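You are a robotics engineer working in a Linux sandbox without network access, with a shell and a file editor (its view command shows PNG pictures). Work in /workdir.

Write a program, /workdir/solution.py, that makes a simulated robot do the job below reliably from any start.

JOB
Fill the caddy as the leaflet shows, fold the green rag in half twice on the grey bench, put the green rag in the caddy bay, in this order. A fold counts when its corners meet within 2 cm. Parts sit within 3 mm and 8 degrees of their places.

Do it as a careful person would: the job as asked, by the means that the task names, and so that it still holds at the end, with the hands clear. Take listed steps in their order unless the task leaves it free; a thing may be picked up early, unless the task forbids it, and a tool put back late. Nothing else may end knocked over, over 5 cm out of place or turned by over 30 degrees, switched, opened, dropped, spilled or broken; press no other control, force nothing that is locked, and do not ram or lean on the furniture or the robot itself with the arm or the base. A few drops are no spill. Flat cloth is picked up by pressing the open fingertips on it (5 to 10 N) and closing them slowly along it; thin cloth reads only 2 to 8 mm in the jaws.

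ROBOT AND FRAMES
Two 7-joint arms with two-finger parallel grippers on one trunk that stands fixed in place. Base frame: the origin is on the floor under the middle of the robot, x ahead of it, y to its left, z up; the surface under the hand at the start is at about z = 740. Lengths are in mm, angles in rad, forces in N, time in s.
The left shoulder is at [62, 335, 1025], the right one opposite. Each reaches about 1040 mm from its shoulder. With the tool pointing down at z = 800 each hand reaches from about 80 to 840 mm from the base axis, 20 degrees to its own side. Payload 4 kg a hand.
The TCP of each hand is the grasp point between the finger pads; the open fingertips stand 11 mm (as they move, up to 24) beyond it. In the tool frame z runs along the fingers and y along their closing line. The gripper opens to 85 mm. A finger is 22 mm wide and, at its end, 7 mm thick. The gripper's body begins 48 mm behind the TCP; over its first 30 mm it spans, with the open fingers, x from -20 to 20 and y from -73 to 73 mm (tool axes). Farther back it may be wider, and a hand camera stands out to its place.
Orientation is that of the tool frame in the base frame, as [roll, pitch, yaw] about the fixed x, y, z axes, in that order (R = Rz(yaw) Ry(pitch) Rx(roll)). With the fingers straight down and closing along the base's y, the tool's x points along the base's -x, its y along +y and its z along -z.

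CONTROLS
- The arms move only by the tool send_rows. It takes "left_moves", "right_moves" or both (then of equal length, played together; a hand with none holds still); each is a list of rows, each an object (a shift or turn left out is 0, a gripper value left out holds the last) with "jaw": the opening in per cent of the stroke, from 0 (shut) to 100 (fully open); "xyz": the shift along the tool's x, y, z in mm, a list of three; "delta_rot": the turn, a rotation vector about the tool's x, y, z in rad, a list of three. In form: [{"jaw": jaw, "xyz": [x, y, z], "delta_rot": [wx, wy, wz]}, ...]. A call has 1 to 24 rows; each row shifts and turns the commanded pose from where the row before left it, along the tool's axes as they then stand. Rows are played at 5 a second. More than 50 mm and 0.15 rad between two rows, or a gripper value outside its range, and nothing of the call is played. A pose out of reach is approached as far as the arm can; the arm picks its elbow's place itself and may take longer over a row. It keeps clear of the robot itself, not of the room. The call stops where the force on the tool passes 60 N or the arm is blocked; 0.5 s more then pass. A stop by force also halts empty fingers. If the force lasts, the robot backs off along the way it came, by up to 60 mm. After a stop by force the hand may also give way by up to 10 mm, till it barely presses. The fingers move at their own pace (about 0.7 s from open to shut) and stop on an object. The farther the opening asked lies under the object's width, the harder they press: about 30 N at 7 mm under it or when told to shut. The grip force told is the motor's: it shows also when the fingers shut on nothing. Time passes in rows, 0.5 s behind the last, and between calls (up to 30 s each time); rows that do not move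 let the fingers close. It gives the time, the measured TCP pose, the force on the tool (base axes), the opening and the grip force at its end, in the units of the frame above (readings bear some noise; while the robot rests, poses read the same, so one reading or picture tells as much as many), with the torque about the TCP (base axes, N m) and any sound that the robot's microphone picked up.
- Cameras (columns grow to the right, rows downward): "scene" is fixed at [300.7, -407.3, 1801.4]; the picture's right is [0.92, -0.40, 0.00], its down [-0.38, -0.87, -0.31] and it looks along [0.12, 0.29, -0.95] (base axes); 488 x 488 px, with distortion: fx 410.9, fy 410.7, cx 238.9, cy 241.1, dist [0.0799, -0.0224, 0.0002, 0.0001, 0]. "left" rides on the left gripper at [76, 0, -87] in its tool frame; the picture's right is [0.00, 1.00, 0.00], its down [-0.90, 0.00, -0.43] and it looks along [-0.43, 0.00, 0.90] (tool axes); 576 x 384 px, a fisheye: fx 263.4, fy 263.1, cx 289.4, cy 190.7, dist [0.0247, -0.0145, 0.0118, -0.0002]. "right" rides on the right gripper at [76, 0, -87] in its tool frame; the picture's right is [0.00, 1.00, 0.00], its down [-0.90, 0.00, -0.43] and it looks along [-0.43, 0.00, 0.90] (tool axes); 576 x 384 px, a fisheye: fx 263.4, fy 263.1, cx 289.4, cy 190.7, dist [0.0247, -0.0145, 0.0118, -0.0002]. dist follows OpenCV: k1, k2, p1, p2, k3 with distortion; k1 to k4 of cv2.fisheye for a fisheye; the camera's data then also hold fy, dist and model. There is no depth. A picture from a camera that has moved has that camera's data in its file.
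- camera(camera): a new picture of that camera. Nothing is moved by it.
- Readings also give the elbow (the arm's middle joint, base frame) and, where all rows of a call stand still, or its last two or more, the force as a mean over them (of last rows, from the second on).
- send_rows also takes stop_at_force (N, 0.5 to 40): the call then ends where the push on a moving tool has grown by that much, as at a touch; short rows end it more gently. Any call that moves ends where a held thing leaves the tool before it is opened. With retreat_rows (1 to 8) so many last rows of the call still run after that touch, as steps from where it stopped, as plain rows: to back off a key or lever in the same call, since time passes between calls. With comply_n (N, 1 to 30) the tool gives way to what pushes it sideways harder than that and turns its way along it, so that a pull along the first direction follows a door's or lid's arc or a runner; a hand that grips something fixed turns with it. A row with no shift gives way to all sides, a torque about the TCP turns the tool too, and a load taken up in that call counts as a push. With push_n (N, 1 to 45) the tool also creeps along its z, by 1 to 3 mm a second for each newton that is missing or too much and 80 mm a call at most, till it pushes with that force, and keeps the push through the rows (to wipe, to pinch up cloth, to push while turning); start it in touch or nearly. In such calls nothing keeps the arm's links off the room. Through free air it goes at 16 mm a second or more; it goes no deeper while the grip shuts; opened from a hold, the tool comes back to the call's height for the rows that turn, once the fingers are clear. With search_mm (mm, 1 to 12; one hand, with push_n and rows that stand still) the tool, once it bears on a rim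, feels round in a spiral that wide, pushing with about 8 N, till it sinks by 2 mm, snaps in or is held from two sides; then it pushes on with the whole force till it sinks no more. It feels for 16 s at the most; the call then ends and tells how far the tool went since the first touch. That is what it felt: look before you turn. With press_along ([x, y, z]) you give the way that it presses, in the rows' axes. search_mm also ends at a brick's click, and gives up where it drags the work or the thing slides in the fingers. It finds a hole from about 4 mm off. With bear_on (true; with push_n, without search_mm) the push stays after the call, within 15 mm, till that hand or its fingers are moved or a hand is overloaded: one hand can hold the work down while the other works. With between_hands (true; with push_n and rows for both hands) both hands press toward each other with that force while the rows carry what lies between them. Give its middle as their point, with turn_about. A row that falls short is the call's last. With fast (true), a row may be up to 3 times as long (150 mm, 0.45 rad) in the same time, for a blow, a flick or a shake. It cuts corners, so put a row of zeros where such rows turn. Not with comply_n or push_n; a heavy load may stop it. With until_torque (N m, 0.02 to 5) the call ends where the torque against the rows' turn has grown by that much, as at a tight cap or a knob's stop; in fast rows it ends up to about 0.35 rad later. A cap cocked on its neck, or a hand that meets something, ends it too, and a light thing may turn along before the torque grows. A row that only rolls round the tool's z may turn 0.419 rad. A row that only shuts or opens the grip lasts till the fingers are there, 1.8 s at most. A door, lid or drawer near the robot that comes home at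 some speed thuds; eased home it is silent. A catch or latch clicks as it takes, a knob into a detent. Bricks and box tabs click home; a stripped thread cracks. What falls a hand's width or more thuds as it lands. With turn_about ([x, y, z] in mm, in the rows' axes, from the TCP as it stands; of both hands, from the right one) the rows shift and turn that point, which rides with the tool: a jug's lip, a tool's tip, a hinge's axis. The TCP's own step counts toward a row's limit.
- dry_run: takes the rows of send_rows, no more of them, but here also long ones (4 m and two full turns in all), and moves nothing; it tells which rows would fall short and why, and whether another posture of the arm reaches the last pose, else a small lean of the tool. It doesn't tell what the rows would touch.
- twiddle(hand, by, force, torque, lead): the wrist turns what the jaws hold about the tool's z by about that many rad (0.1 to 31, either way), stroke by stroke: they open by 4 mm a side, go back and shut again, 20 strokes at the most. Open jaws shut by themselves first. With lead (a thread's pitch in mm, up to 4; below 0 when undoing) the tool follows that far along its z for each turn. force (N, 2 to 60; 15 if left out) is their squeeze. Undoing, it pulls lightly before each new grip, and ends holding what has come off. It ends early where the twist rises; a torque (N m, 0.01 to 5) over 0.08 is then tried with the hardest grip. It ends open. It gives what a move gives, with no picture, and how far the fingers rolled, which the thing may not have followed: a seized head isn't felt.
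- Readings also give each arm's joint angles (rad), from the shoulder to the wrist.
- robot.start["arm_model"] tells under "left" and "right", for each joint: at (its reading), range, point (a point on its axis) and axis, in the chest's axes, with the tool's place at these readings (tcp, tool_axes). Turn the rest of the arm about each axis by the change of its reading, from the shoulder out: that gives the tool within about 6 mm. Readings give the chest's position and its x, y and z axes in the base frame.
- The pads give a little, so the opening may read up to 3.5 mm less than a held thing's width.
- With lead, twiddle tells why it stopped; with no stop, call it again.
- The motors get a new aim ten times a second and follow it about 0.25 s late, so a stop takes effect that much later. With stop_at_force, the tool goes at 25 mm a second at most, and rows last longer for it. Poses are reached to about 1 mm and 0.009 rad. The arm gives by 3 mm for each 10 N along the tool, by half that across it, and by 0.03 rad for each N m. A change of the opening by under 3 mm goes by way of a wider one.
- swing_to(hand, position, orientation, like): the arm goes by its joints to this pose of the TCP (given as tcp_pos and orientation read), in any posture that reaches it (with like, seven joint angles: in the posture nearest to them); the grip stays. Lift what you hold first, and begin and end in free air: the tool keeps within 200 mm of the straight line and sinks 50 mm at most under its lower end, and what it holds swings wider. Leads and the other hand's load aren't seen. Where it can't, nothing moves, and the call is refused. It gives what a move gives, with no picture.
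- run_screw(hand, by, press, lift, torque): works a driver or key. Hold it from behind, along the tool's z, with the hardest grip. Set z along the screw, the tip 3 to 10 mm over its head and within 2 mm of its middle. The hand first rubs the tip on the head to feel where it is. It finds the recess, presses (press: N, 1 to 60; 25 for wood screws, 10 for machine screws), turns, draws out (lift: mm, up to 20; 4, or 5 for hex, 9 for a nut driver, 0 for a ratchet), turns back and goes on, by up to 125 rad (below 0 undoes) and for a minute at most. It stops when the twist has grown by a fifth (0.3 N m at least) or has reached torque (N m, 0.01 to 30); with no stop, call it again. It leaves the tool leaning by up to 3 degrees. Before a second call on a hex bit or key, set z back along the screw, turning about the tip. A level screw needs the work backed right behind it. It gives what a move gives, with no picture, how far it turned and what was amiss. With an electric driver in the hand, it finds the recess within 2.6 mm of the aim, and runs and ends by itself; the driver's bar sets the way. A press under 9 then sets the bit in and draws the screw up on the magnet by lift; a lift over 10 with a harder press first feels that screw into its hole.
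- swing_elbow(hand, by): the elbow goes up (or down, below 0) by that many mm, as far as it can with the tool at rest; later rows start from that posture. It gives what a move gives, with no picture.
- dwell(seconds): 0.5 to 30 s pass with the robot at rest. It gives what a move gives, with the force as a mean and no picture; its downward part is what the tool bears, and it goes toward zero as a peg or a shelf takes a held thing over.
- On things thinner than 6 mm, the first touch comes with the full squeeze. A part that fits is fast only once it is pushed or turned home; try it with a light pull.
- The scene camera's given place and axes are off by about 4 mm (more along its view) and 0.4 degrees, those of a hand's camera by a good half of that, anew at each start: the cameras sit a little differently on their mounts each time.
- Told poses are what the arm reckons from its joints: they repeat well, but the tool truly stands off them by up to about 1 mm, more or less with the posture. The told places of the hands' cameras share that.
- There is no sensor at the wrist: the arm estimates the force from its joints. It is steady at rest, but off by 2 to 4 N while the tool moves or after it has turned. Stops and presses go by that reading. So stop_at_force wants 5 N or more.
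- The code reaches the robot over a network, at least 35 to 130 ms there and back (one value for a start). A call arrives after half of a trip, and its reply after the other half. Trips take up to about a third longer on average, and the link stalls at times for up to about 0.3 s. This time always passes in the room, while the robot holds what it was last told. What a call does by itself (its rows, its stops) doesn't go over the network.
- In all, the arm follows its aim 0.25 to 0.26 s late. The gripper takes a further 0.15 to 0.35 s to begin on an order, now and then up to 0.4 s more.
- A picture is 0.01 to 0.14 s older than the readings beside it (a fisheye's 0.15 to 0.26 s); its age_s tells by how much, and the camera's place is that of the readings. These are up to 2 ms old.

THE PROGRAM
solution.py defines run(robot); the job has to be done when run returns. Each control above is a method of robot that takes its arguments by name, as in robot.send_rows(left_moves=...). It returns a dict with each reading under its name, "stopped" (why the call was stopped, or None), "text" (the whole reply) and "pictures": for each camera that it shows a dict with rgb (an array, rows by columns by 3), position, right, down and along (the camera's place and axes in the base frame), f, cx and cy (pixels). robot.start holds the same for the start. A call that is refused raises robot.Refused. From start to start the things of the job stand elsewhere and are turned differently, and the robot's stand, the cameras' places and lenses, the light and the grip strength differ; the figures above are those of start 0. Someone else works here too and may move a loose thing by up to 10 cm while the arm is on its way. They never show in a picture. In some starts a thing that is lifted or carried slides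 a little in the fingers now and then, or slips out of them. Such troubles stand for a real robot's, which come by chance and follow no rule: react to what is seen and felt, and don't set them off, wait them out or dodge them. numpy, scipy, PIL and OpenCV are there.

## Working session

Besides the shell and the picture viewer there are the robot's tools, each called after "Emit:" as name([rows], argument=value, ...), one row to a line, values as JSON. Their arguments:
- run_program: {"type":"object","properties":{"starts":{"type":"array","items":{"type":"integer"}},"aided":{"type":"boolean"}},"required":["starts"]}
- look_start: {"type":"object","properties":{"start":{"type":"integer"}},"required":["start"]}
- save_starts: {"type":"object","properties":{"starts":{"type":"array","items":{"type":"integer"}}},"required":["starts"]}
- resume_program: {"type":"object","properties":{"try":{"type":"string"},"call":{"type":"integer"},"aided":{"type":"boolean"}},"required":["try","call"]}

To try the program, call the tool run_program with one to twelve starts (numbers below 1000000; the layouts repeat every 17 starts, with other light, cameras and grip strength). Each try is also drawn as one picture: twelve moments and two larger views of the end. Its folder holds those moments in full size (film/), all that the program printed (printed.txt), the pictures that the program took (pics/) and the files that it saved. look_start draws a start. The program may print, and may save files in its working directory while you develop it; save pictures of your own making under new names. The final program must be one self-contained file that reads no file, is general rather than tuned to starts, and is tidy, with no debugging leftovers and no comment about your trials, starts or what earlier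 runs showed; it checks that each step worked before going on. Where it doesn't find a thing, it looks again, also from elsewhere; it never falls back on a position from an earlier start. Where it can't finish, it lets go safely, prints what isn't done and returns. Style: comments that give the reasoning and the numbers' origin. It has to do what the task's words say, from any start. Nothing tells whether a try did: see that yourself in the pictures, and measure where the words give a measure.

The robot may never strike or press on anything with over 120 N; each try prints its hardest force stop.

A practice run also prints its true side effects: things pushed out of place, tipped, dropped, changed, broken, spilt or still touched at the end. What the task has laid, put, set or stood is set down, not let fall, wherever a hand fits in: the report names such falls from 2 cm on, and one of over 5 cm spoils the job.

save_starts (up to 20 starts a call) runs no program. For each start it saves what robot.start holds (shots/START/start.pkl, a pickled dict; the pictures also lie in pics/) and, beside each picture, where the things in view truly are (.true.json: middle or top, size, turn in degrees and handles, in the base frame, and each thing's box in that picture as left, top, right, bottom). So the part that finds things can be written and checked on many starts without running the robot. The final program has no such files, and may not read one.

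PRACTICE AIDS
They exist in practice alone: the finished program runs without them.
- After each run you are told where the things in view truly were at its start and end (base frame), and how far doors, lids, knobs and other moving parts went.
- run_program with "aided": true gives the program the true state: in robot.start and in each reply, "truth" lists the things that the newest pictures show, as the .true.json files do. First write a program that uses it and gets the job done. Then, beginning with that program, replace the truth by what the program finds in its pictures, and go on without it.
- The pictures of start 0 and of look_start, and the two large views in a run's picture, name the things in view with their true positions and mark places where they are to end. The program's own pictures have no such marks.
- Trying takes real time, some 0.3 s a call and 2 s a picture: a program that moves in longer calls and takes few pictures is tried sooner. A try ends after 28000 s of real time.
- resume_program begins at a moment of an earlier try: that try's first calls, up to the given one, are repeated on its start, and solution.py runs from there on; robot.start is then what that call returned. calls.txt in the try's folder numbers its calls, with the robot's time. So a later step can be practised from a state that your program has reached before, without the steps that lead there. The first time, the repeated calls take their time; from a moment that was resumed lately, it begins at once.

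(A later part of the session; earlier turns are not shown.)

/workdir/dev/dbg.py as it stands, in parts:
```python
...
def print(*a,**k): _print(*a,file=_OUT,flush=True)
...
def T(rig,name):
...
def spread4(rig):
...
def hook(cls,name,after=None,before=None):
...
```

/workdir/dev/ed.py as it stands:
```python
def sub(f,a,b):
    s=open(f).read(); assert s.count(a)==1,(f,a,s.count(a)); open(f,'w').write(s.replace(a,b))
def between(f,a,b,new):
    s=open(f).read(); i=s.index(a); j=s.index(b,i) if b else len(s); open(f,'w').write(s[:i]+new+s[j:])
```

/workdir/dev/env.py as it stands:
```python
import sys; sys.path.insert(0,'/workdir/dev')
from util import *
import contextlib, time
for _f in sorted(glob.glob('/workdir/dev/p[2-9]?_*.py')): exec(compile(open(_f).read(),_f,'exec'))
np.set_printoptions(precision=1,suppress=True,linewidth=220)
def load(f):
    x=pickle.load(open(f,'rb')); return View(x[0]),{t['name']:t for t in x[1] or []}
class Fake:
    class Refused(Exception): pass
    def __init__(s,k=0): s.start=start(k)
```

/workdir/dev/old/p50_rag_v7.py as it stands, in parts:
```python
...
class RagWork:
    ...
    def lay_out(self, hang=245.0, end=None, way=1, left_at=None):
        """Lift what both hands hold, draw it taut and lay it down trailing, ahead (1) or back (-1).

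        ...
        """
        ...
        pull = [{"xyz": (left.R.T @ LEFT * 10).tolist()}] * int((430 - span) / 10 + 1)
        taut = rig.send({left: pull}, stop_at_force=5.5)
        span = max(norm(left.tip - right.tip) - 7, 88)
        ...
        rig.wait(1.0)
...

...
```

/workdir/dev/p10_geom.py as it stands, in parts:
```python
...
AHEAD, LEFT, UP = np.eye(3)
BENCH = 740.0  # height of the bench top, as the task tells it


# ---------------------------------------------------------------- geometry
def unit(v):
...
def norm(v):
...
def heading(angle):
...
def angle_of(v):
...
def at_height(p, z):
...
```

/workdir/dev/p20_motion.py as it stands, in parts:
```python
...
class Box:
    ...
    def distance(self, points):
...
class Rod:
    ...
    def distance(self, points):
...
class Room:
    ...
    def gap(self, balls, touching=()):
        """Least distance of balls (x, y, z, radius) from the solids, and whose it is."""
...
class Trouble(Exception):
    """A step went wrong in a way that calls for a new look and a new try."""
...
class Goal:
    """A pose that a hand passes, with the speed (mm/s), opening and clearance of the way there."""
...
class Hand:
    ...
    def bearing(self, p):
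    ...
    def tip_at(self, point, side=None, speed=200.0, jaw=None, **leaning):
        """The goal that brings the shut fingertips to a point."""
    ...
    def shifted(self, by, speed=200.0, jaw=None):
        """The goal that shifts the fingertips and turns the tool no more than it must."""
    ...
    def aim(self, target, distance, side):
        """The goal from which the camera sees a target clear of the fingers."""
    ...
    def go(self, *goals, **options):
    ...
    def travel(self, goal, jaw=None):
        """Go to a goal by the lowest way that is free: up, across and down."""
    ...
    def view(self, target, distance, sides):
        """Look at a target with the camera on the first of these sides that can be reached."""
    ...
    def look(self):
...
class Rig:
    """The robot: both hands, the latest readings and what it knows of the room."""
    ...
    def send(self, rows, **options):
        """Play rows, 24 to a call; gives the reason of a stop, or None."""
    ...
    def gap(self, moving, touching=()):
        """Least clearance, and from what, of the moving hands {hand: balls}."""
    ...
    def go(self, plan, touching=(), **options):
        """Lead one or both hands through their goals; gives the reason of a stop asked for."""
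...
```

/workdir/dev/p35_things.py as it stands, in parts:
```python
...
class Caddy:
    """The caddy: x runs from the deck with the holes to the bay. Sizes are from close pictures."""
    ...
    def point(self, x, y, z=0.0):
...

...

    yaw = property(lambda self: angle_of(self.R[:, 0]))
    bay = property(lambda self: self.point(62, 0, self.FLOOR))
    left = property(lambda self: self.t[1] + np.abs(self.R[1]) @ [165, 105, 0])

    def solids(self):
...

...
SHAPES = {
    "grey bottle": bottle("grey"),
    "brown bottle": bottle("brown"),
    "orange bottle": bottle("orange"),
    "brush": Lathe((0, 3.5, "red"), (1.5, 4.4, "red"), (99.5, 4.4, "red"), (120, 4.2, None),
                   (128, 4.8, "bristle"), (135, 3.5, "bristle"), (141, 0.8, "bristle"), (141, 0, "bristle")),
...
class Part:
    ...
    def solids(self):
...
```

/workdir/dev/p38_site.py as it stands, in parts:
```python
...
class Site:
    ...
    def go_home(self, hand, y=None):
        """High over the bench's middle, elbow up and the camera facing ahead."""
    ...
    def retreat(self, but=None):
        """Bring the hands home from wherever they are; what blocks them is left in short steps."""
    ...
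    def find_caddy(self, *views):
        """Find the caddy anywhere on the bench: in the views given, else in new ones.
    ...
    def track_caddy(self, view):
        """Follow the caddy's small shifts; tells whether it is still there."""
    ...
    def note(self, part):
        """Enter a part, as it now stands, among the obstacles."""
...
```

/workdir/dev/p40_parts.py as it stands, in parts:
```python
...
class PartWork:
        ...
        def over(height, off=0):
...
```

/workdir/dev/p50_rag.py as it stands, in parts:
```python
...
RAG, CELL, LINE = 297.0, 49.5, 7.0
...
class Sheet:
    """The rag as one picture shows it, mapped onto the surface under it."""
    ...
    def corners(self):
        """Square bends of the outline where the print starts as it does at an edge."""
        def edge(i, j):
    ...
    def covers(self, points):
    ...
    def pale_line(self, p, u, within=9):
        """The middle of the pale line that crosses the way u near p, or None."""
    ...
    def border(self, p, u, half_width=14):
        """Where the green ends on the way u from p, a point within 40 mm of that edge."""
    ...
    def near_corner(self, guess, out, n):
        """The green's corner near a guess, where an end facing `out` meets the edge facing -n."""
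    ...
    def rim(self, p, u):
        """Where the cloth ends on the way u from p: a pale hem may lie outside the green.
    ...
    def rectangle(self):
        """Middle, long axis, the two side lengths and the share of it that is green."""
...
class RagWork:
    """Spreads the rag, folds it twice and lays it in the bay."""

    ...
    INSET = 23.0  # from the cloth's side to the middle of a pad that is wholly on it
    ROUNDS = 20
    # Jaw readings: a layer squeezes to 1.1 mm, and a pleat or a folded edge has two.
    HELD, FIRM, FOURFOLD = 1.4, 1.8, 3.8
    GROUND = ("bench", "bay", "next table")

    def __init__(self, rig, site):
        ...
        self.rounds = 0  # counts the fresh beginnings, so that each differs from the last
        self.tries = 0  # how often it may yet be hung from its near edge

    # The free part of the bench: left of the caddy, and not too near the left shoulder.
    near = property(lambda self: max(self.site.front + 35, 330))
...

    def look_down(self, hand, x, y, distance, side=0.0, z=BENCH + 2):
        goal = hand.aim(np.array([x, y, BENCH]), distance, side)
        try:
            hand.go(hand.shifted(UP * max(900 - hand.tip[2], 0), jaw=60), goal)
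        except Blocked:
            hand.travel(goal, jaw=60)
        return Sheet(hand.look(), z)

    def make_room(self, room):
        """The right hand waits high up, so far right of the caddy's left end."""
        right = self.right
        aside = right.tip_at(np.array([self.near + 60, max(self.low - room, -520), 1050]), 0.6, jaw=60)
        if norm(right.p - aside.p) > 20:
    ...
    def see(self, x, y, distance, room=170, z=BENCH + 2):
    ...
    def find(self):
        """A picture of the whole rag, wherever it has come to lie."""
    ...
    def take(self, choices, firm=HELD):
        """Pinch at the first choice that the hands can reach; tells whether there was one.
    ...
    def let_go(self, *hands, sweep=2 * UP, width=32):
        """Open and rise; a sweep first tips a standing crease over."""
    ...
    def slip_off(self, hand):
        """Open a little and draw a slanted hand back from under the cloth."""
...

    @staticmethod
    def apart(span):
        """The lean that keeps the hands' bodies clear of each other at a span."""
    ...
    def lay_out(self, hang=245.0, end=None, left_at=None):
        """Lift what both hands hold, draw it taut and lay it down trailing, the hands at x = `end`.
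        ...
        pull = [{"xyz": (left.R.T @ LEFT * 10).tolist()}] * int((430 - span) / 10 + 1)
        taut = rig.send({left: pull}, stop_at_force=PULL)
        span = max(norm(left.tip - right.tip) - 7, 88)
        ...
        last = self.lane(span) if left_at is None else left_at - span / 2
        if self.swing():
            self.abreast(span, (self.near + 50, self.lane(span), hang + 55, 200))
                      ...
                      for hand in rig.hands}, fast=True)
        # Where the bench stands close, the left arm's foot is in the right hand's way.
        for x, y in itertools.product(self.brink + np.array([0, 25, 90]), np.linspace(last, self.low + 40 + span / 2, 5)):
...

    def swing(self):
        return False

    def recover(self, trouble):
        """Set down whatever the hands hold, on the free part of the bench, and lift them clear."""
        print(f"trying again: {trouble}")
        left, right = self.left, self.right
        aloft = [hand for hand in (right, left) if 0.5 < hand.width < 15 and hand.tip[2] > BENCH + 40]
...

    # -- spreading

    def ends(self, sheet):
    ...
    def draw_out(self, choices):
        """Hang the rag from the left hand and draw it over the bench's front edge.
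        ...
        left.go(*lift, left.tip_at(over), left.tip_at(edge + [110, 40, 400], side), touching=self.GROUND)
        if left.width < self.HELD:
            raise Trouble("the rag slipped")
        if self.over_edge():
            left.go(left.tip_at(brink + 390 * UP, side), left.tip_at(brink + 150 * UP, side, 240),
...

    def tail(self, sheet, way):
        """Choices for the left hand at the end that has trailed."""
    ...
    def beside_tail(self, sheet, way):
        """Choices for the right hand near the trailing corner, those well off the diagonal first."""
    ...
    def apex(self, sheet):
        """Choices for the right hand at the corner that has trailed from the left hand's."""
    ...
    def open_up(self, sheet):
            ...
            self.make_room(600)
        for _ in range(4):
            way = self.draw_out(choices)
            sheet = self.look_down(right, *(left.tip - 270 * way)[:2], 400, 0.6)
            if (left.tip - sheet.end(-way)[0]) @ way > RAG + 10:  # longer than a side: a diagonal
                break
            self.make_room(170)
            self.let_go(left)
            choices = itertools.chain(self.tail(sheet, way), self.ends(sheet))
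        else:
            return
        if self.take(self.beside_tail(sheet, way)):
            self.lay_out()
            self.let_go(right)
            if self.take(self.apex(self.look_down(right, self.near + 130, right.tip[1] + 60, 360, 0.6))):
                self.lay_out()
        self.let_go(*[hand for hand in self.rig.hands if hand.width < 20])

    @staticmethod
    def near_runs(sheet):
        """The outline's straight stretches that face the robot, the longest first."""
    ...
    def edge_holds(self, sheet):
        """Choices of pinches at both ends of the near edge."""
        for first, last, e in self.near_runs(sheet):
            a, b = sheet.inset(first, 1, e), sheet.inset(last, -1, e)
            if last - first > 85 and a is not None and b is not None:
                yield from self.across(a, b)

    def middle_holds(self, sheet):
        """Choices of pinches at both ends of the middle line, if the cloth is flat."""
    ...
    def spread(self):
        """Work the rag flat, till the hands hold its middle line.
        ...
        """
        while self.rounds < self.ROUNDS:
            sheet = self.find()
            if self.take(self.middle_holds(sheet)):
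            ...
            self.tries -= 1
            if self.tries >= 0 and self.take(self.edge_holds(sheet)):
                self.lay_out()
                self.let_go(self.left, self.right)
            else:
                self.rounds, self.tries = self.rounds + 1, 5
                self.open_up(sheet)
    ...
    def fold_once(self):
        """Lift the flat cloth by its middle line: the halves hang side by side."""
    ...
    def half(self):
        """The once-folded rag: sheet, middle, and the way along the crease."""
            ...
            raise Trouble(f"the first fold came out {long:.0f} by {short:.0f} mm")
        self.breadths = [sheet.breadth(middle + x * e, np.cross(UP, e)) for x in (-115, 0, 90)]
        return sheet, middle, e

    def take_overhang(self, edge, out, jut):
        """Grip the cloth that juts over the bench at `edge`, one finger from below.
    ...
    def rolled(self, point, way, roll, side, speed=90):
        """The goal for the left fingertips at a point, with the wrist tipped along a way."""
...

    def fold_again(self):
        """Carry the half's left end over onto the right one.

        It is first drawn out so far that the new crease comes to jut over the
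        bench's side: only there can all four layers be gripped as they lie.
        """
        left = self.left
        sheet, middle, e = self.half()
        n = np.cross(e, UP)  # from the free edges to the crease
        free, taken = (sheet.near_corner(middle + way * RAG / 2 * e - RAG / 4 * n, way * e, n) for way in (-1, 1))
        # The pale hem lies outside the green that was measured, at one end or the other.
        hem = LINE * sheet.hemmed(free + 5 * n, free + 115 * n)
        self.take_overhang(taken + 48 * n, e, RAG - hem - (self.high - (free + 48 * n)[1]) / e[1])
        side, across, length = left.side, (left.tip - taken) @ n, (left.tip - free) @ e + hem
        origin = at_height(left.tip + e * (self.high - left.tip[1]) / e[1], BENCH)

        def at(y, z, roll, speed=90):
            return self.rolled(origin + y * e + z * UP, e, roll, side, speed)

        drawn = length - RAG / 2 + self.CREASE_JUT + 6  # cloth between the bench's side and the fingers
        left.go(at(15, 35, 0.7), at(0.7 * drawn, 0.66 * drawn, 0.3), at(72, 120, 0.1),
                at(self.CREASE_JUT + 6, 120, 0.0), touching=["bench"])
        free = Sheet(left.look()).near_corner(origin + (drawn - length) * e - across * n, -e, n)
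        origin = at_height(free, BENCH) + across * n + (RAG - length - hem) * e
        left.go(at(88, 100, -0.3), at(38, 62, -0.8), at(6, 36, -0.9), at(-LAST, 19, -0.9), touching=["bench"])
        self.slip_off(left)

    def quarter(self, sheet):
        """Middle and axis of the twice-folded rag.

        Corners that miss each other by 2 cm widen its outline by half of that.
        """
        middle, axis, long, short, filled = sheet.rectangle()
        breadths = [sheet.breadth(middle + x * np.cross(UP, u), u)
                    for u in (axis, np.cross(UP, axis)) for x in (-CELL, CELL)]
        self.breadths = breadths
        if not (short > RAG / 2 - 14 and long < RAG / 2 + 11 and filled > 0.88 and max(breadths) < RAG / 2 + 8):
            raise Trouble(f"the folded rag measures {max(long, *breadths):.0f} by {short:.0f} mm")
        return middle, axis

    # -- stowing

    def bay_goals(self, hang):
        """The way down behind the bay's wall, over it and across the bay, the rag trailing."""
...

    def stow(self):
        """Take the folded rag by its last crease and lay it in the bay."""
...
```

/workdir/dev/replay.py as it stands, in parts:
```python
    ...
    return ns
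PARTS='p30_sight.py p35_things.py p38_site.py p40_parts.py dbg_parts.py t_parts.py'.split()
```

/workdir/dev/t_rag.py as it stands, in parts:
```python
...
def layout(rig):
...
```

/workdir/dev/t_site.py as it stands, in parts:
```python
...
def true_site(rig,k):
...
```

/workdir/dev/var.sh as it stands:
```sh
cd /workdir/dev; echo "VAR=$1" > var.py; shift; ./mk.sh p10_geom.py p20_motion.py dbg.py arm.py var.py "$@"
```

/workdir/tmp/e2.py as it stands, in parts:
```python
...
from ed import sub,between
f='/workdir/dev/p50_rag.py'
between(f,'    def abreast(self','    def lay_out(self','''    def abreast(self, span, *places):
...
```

View /workdir/tmp/a.png

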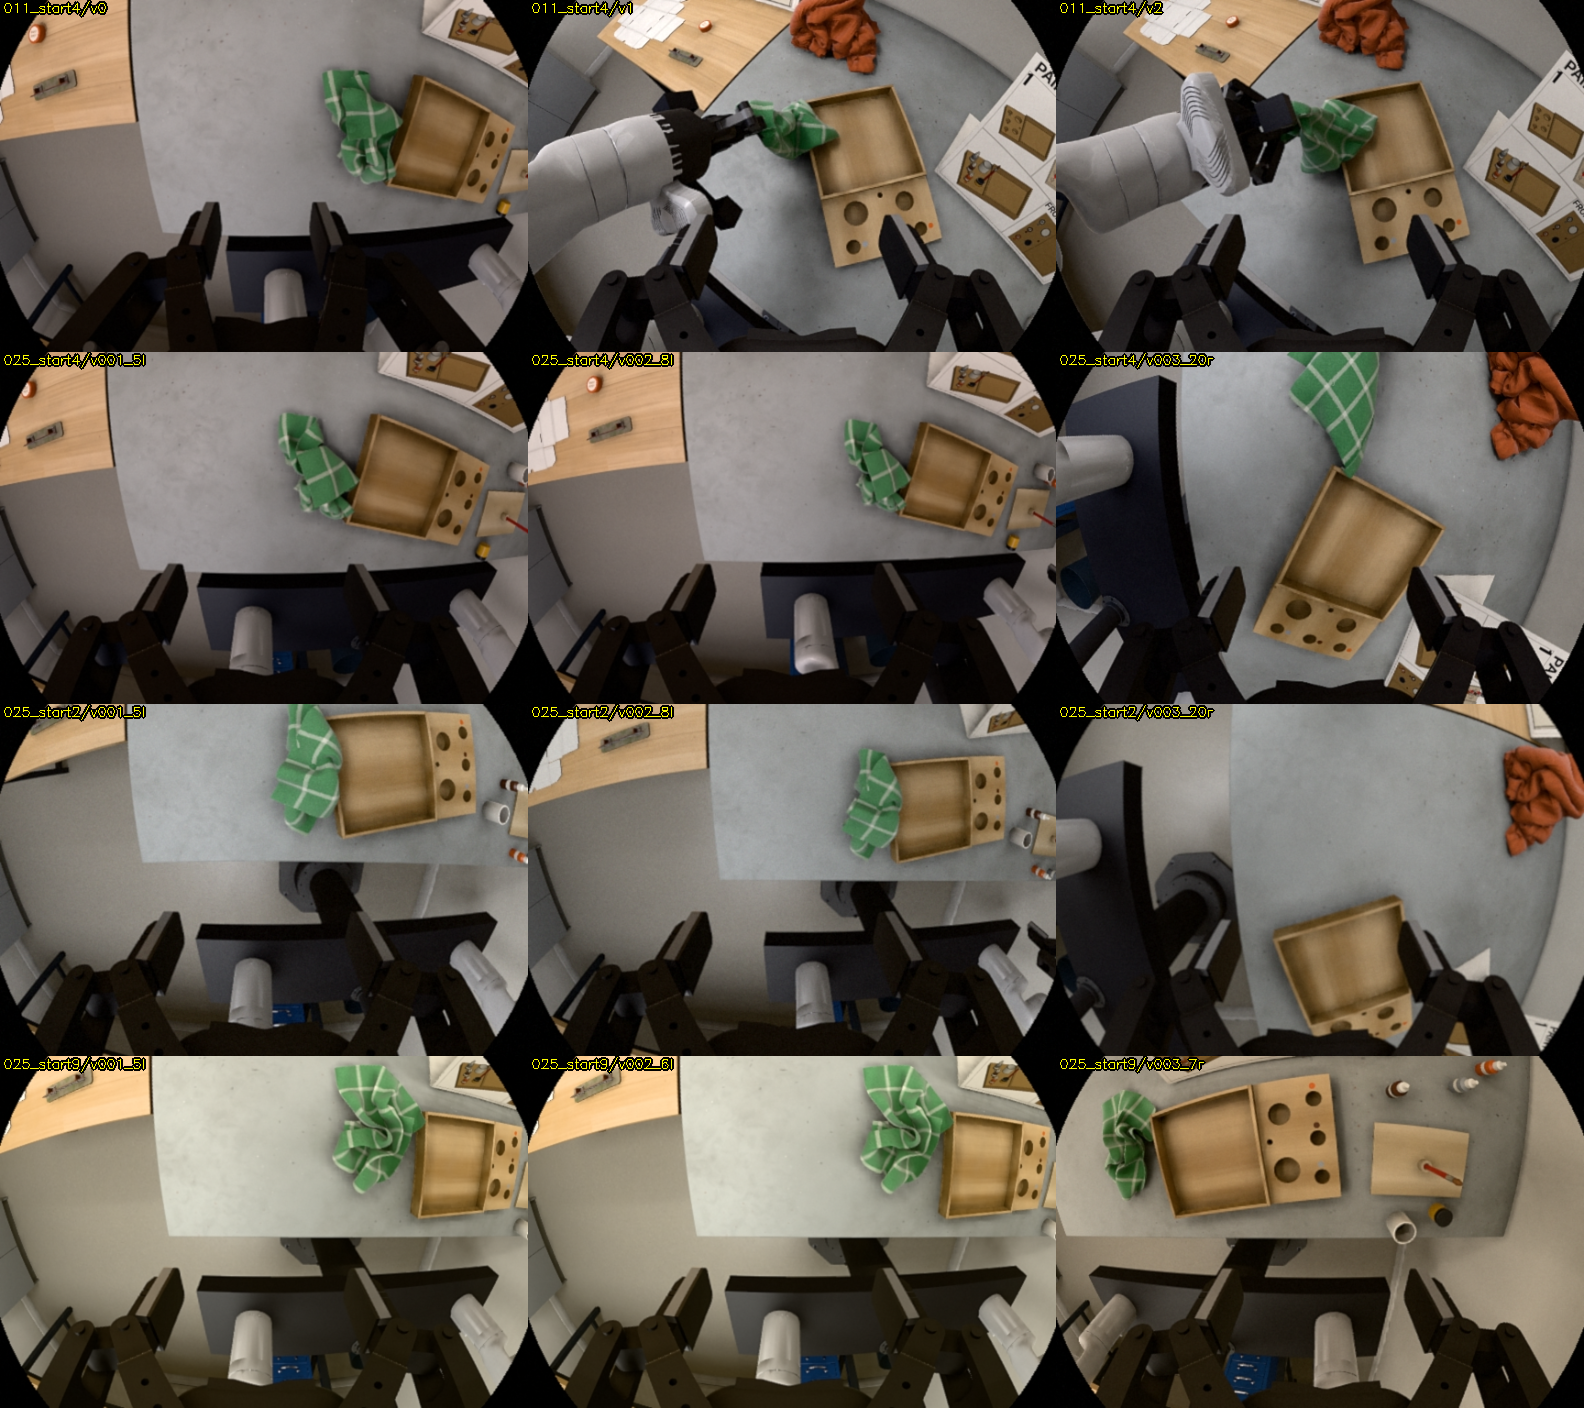

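```bash
cd /workdir; export OMP_NUM_THREADS=1; python3 tmp/seq2.py 6 270 250 055_start5:3,4,5,6,8,9,10,11,12 055_start8:19,20,21 055_start11:13,14,15 055_start13:15,16,17 055_start14:12,13,14,15 055_start6:2,3,4,5,6,7 055_start3:2,3
```

```text
(no output)
```

View /workdir/tmp/a.png

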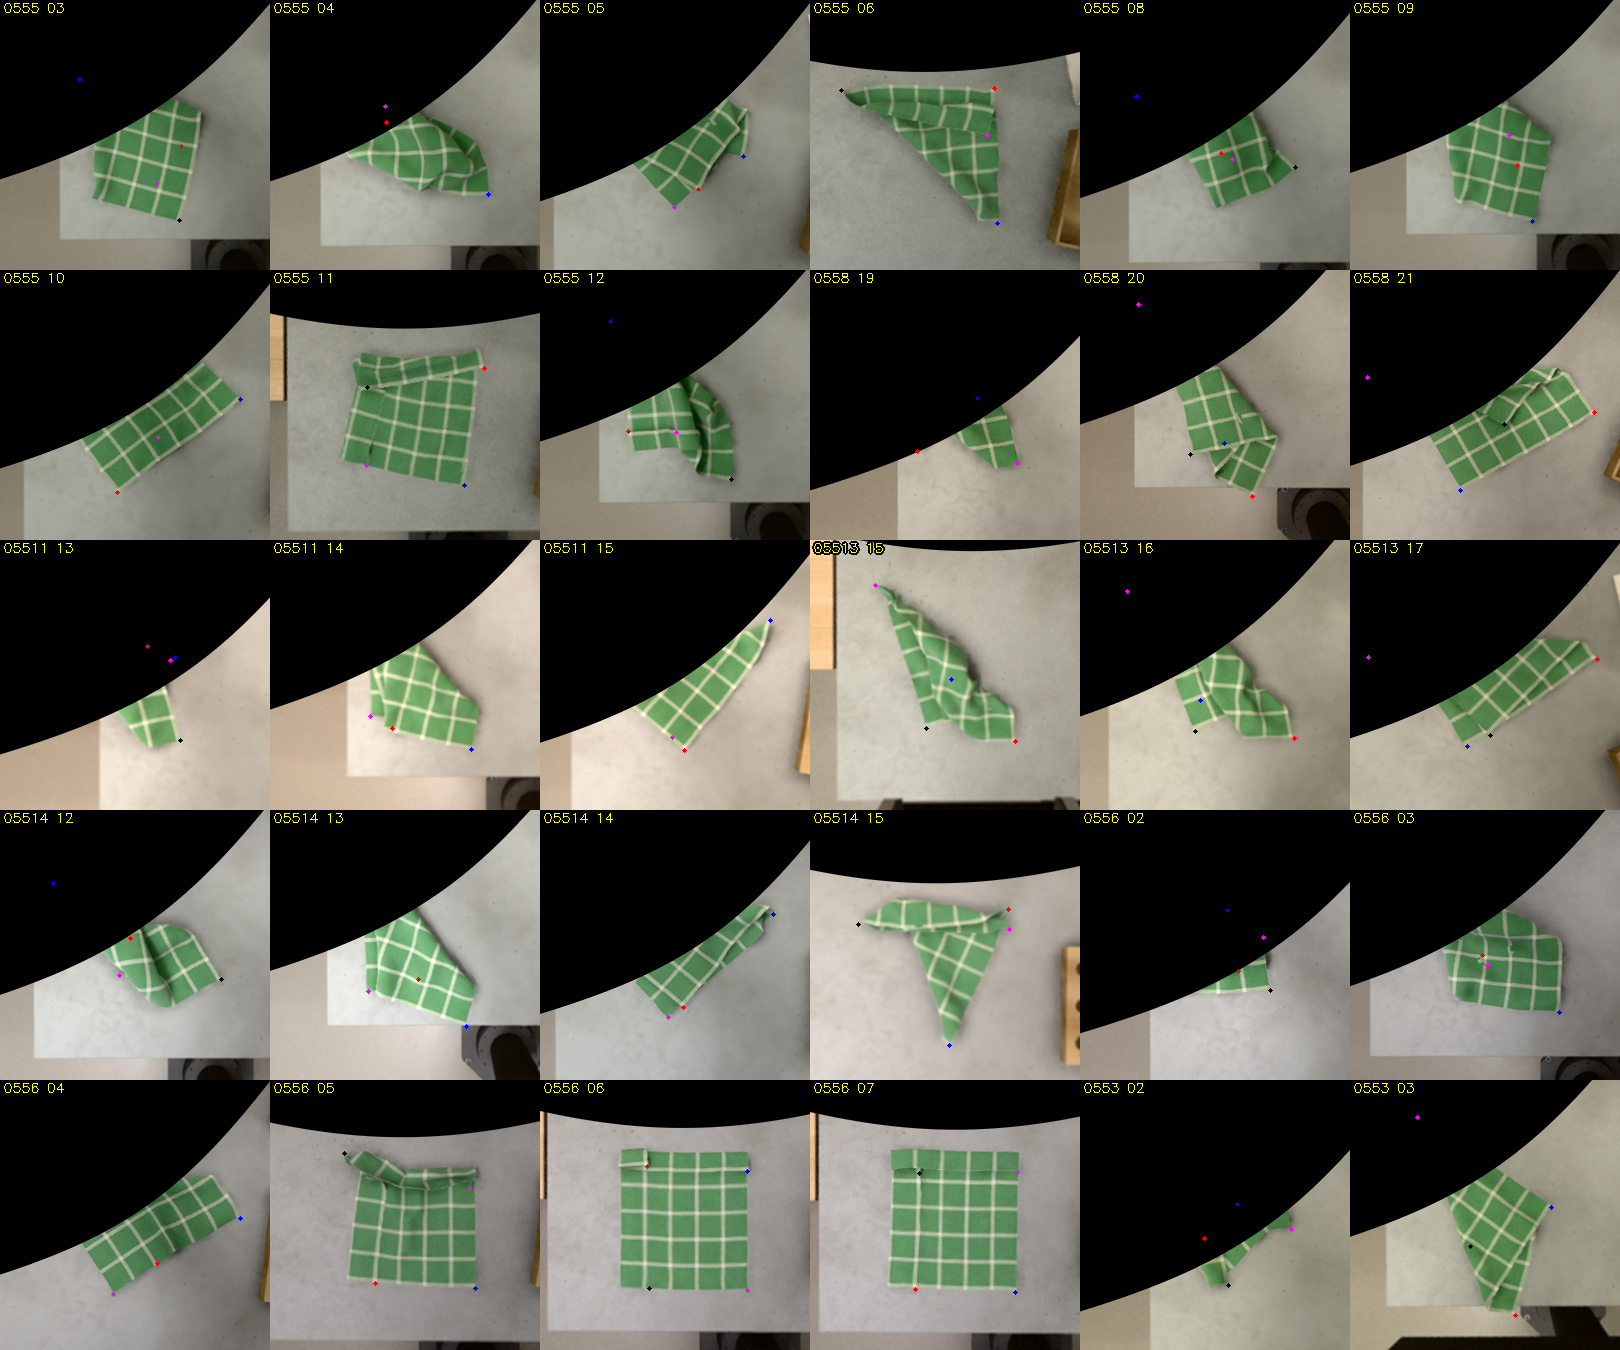

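```bash
cd /workdir/dev; python3 - <<'E'
from ed import *
f='p50_rag.py'
sub(f,'''    HELD, FIRM, FOURFOLD = 1.4, 1.8, 3.8
''','''    HELD, FIRM, PLAIN = 1.4, 1.8, 2.7
''')
sub(f,'''        self.tries = 0  # how often it may yet be hung from its near edge
''','''        self.tries = 0  # how often it may yet be hung from its near edge
        self.doubled = ()  # the hands that last found a flap under their end of that edge
''')
between(f,'    def look_down(self','    def make_room','''    def look_down(self, hand, x, y, distance, side=0.0, z=BENCH + 2):
        for aside in (0, 50, 100):  # the right hand gives way to the left arm
            goal = hand.aim(np.array([x, y - aside, BENCH]), distance, side)
            with contextlib.suppress(Blocked):
                try:
                    hand.go(hand.shifted(UP * max(900 - hand.tip[2], 0), jaw=60), goal)
                except Blocked:
                    hand.travel(goal, jaw=60)
                return Sheet(hand.look(), z)
        raise Trouble(f"the {hand.name} hand cannot look at the rag")

''')
between(f,'        if self.swing():','        # Where the bench stands close','')
sub(f,'''    def swing(self):
        return False

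''','')
sub(f,'stop_at_force=PULL','stop_at_force=5.5')
sub(f,'''    def recover(self, trouble):
        """Set down whatever the hands hold, on the free part of the bench, and lift them clear."""
        print(f"trying again: {trouble}")
''','''    def recover(self):
        """Set down whatever the hands hold, on the free part of the bench, and lift them clear."""
''')
between(f,'        if left.width < self.HELD:\n            raise Trouble("the rag slipped")\n        if self.over_edge','    def tail(','''        if left.width < self.HELD:  # past the edge, a rag that creeps out would fall to the floor
            raise Trouble("the rag is slipping")
        left.go(left.tip_at(brink + 390 * UP, side), left.tip_at(brink + 150 * UP, side, 240),
                left.tip_at(edge + 0.25 * run + 80 * UP, side), left.tip_at(edge + run + 25 * UP, side))
        return unit(run)

''')
between(f,'        for _ in range(4):\n            way = self.draw_out','    @staticmethod\n    def near_runs','''        for _ in range(4):
            way = self.draw_out(choices)
            sheet = self.look_down(right, *(left.tip - 250 * way)[:2], 400, 0.6)
            if (left.tip - sheet.end(-way)[0]) @ way > RAG - 32:  # else it is still tangled
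                break
            self.make_room(170)
            self.let_go(left)
            choices = itertools.chain(self.tail(sheet, way), self.ends(sheet))
        else:
            return
        if self.take(self.beside_tail(sheet, way)):
            self.lay_out()
            if norm(left.tip - right.tip) > RAG - 55:  # else both hands are on one edge already
                self.let_go(right)
                if self.take(self.apex(self.look_down(right, self.near + 130, right.tip[1] + 60, 360, 0.6))):
                    self.lay_out()
        self.let_go(*[hand for hand in self.rig.hands if hand.width < 20])

''')
sub(f,'''        """Choices of pinches at both ends of the near edge."""
''','''        """Choices of pinches at both ends of the near edge, clear of a flap along its side."""
''')
sub(f,'''                yield from self.across(a, b)

    def middle''','''                yield from self.across(a + 60 * e * (self.left in self.doubled),
                                       b - 60 * e * (self.right in self.doubled))

    def middle''')
sub(f,'''            if self.tries >= 0 and self.take(self.edge_holds(sheet)):
''','''            if self.tries >= 0 and self.take(self.edge_holds(sheet)):
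                self.doubled = [hand for hand in self.rig.hands if hand.width > self.PLAIN]
''')
sub(f,'self.rounds, self.tries = self.rounds + 1, 5','self.rounds, self.tries, self.doubled = self.rounds + 1, 5, ()')
sub(f,'''        while self.rounds < self.ROUNDS:
''','''        while self.rig.readings["clock"] < PATIENCE:
''')
sub(f,'    ROUNDS = 20\n','')
sub(f,'''        self.breadths = [sheet.breadth(middle + x * e, np.cross(UP, e)) for x in (-115, 0, 90)]
''','')
between(f,'    def fold_again(self):','    # -- stowing','''    def fold_again(self):
        """Carry the half's left end over onto the right one; gives a picture, that end and the way from it.

        It is first drawn out so far that the new crease comes to jut over the
        bench's side: only there can all four layers be gripped as they lie.
        """
        left = self.left
        sheet, middle, e = self.half()
        n = np.cross(e, UP)  # from the free edges to the crease
        free, taken = (sheet.near_corner(middle + way * RAG / 2 * e - RAG / 4 * n, way * e, n) for way in (-1, 1))
        hemmed, end = sheet.hemmed(free + 25 * n, free + 135 * n), sheet.rim(free + 48 * n, -e)
        # Held 48 mm from the free edges, their corners are too short to flop over.
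        self.take_overhang(taken + 48 * n, e, RAG - (self.high - end[1]) / e[1])
        side, across, length = left.side, (left.tip - taken) @ n, (left.tip - end) @ e
        origin = at_height(left.tip + e * (self.high - left.tip[1]) / e[1], BENCH)

        def at(x, y, z, roll):
            return self.rolled(origin + x * n + y * e + z * UP, e, roll, side)

        drawn = length - RAG / 2 + self.CREASE_JUT + 6  # cloth between the bench's side and the fingers
        left.go(at(0, 15, 35, 0.7), at(0, 0.7 * drawn, 0.66 * drawn, 0.3), at(0, 72, 120, 0.1),
                at(0, self.CREASE_JUT + 6, 120, 0.0), touching=["bench"])
        sheet = Sheet(left.look())
        free = sheet.near_corner(origin + (drawn - length) * e - across * n, -e, n)
        end = sheet.rim(free + 48 * n, -e)
        origin = at_height(end, BENCH) + (across - 48) * n + (RAG - length) * e
        # The far corner hangs and lands first. Coming down from its side unrolls it.
        left.go(at(16, 88, 100, -0.3), at(30, 40, 62, -0.8), at(21, 11, 37, -0.9), at(0, 3, 17, -0.9),
                touching=["bench"])
        self.slip_off(left)
        sheet = self.see(self.site.front + 130, self.high - 50, 280, room=600, z=BENCH + 5)
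        # The top layer's first line tells where that layer ends, whatever lies under it.
        line = sheet.pale_line(end - 20 * n + (CELL - LINE / 2 + LINE * (not hemmed) + 3) * e, e, 13)
        breadth = max(sheet.breadth(end + (RAG / 4 - 48) * n + y * e, n) for y in (25, 70))
        self.measures = (line if line is None else (line - end) @ e - 46 - LINE * (not hemmed), breadth)
        if line is None or breadth > RAG / 2 + 12:
            raise Trouble("the second fold's corners do not meet")
        return sheet, sheet.border(end + (RAG / 4 - 48) * n, -e, 40), e

    def fold(self):
        self.spread()
        self.fold_once()
        return self.fold_again()

''')
between(f,'    def stow(self):',None,'''    def carry(self, hang):
        """Bring the hanging rag before the bay; gives the way across the bay and the goals on it."""
        left, site, waiting = self.left, self.site, Goal(self.left.p, self.left.R)
        left.load = np.array([(x, 0, Hand.SHUT + hang - 22, 22) for x in range(-60, 61, 30)], float)
        try:
            left.travel(self.bay_goals(hang)[1][0])
            if not site.track_caddy(left.look()):
                left.travel(waiting)
                site.find_caddy()
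                self.make_room(600)
                left.travel(self.bay_goals(hang)[1][0])
        finally:
            left.load = np.empty((0, 4))
        return self.bay_goals(hang)

    def stow(self, end, out):
        """Take the folded rag by its last crease and lay it in the bay."""
        left = self.left
        crease = end + RAG / 2 * out  # it droops, and so seems nearer in a picture
        self.take_overhang(crease, out, crease[1] - self.high)
        hang = (left.tip - end) @ out
        left.go(self.rolled(left.tip + 55 * UP, out, 0.6, left.side),
                left.tip_at(left.tip + 170 * UP - 50 * out), left.tip_at(left.tip + 300 * UP - 120 * out),
                touching=["bench"])
        way, goals = self.carry(hang)
        left.go(*goals, touching=["bay"])
        self.let_go(left, sweep=36 * way + 24 * UP)

    def check_stowed(self):
        """Corners that miss each other by 2 cm widen the outline by half of that."""
        caddy = self.site.caddy
        sheet = Sheet(self.left.view(caddy.bay, 270, (0.0, -0.7, 0.7)), caddy.bay[2] + 5)
        _, _, long, short, filled = sheet.rectangle()
        self.measures = (long, short, filled)
        if not caddy.covers(sheet.outline, 4).all():
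            raise Trouble("the rag is not all in the bay")
        if not (short > RAG / 2 - 18 and long < RAG / 2 + 13 and filled > 0.86):
            raise Trouble(f"in the bay the rag measures {long:.0f} by {short:.0f} mm")

    def fold_and_stow(self):
        self.stow(*self.fold())
        self.check_stowed()
''')
sub(f,'''gives a picture, that end and the way from it.''','''gives that end and the way from it.''')
sub(f,'return sheet, sheet.border(end + (RAG / 4 - 48) * n, -e, 40), e','return sheet.border(end + (RAG / 4 - 48) * n, -e, 40), e')
sub(f,'''    # -- spreading
''','''    # -- clearing the caddy

    def pull_clear(self):
        """Lift the heap away if it lies against the caddy, which is held down: a tip may be caught on it."""
        left, right, caddy = self.left, self.right, self.site.caddy
        sheet = self.find()
        gaps = caddy.gap(sheet.points)
        if gaps.min() > 10:
            return
        contact, pin = sheet.points[gaps < gaps.min() + 10].mean(0), caddy.point(10, 0, Caddy.FLOOR)
        places = sheet.points[gaps > 35 + 15 * (self.rounds % 3)][::40]
        places = places[np.argsort(np.linalg.norm(places - contact, axis=1))]
        self.rounds += 1
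        right.travel(right.tip_at(pin + 45 * UP, right.bearing(pin)), jaw=0)
        right.go(right.tip_at(pin + UP, speed=50), touching=["bay"])
        self.rig.send({right: [{}] * 5}, push_n=22, bear_on=True)
        if not self.take([(left, p, heading(np.pi / 2 - turned))] for p in places for turned in (0, 0.8)):
            raise Trouble("the hand finds no place to take the rag")
        far = np.array([self.near + 200, self.high - 110, BENCH])
        left.go(left.tip_at(at_height(left.tip, BENCH + 150), speed=70),
                left.tip_at(at_height(left.tip, BENCH + 380)), touching=self.GROUND)
        left.go(left.tip_at((left.tip + far) / 2 + 90 * UP), left.tip_at(far + 25 * UP), touching=self.GROUND)
        self.let_go(left)
        right.go(right.shifted(100 * UP), touching=["bay"])

    # -- spreading
''')
sub('p35_things.py','''    yaw = property(lambda self: angle_of(self.R[:, 0]))
''','''    def gap(self, points):
        return Box(self.t, [330, 210, self.RIM], self.R).distance(points)

    yaw = property(lambda self: angle_of(self.R[:, 0]))
''')
sub('p10_geom.py','''BENCH = 740.0  # height of the bench top, as the task tells it
''','''BENCH = 740.0  # height of the bench top, as the task tells it
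PATIENCE = 3000.0  # after so many seconds nothing is begun anew
''')
E
cat > t_clear.py <<'E'
def run(robot):
    rig=Rig(robot)
    try:
        k=layout(rig); site=true_site(rig,k); site.filled=[]
        for p in SHAPES: site.solids.pop(p,None)
        for h in rig.hands: site.go_home(h)
        w=RagWork(rig,site); note(rig,'layout',k); w.rounds=int(np.random.default_rng().integers(3)); note(rig,'r',w.rounds)
        for attempt in range(3):
            try:
                w.pull_clear(); break
            except Trouble as e: note(rig,e); w.recover()
        site.retreat(); rig.left.look(); t=T(rig,'paint caddy'); note(rig,'END',t['centre'],t['yaw'],_LAY[k][2:5])
    except Trouble as e: note(rig,'TROUBLE',e)
    except Exception: print(_tb.format_exc()[-900:])
E
cat > dbg_rag.py <<'E'
def _take(s,r,holds,push):
    c=corners(s.rig); out=[]
    for h in holds:
        w=h.hand.width
        d=np.linalg.norm(c-h.hand.tip,axis=1); out.append(f"{h.hand.name[0].upper()} w{w} c{d.argmin()}@{d.min():.0f}")
    note(s.rig,'pinch',push,*out)
hook(RagWork,'pinch',_take)
hook(RagWork,'lay_out',lambda s,r,*a,**k: note(s.rig,f'laid span {norm(s.left.tip-s.right.tip):.0f} open {T(s.rig,"green rag")["lies_open"]}',s.left.width,s.right.width))
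hook(RagWork,'draw_out',lambda s,r,*a: note(s.rig,f'drawn E{((s.left.tip-corners(s.rig))@r).max():.0f}'))
hook(RagWork,'open_up',before=lambda s,*a: note(s.rig,'OPEN'))
hook(RagWork,'pull_clear',lambda s,r: note(s.rig,'CLEAR',s.rounds))
def _half(s,r):
    c=corners(s.rig); o=np.argsort(c[:,1]); out=[]
    under=s.__dict__.get('_near')
    for i,j in (o[:2],o[2:]):
        if under is not None and i not in under: i,j=j,i
        out.append((c[i]-c[j])[:2].astype(int).tolist())
    s._order=o
    note(s.rig,'HALF top-bottom',out,'z',(c[:,2]-740).astype(int).tolist(),np.round(r[0].rectangle()[2:4]))
hook(RagWork,'half',_half)
def _once(s):
    ends=[s.right.tip,s.left.tip]; e=unit((ends[1]-ends[0])*[1,1,0]); n=np.cross(e,UP)
    c=corners(s.rig); o=np.argsort(c@n)[:2]; s._near=list(o)
    note(s.rig,'FOLD1',round(angle_of(e),1),[round(float((ends[np.argmin([norm(p-c[i]) for p in ends])]-c[i])@n)) for i in np.argsort(c@n)])
def _once2(s,r):
    c=corners(s.rig); s._order=o=np.argsort(c[:,1]); note(s.rig,'F1',[round(norm((c[i]-c[j])[:2])) for i,j in (o[:2],o[2:])])
hook(RagWork,'fold_once',_once2,before=_once)
def _f2(s):
    c=corners(s.rig); o=s.__dict__.get('_order',np.arange(4))
    return f"fixed-moved {(c[o[:2]].mean(0)-c[o[2:]].mean(0)).round().astype(int).tolist()} "+spread4(s.rig)
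hook(RagWork,'slip_off',lambda s,r,h,*a: note(s.rig,'off',_f2(s)),lambda s,h,*a: note(s.rig,'held',h.width,_f2(s)))
hook(RagWork,'fold_again',lambda s,r: note(s.rig,'F2',np.round(s.measures),'top',T(s.rig,'green rag')['top_z']))
hook(RagWork,'carry',lambda s,r,h: note(s.rig,'BAY',round(h),s.left.width,spread4(s.rig)[:7]))
def _stowed(s,r,*a):
    t=T(s.rig,'green rag'); note(s.rig,'STOWED',spread4(s.rig),'centre',np.array(t['centre'])-s.site.caddy.bay,t.get('size'),t['lies_open'])
hook(RagWork,'stow',_stowed)
hook(RagWork,'check_stowed',lambda s,r: note(s.rig,'CHECKED',np.round(s.measures,2)))
hook(RagWork,'take_overhang',lambda s,r,e,o,j: note(s.rig,'OVER jut',round(j),s.left.width))
hook(RagWork,'abreast',lambda s,r,span,*p: len(p)>3 and (p[0][0]>s.brink or abs(p[0][1]-p[-1][1])>1) and note(s.rig,'via',round(p[0][0]-s.site.front),round(p[0][1]-p[-1][1])))
E
./var.sh "[0]" p30_sight.py p35_things.py p38_site.py p50_rag.py dbg_rag.py t_site.py t_clear.py
```

```text
(no output)
```

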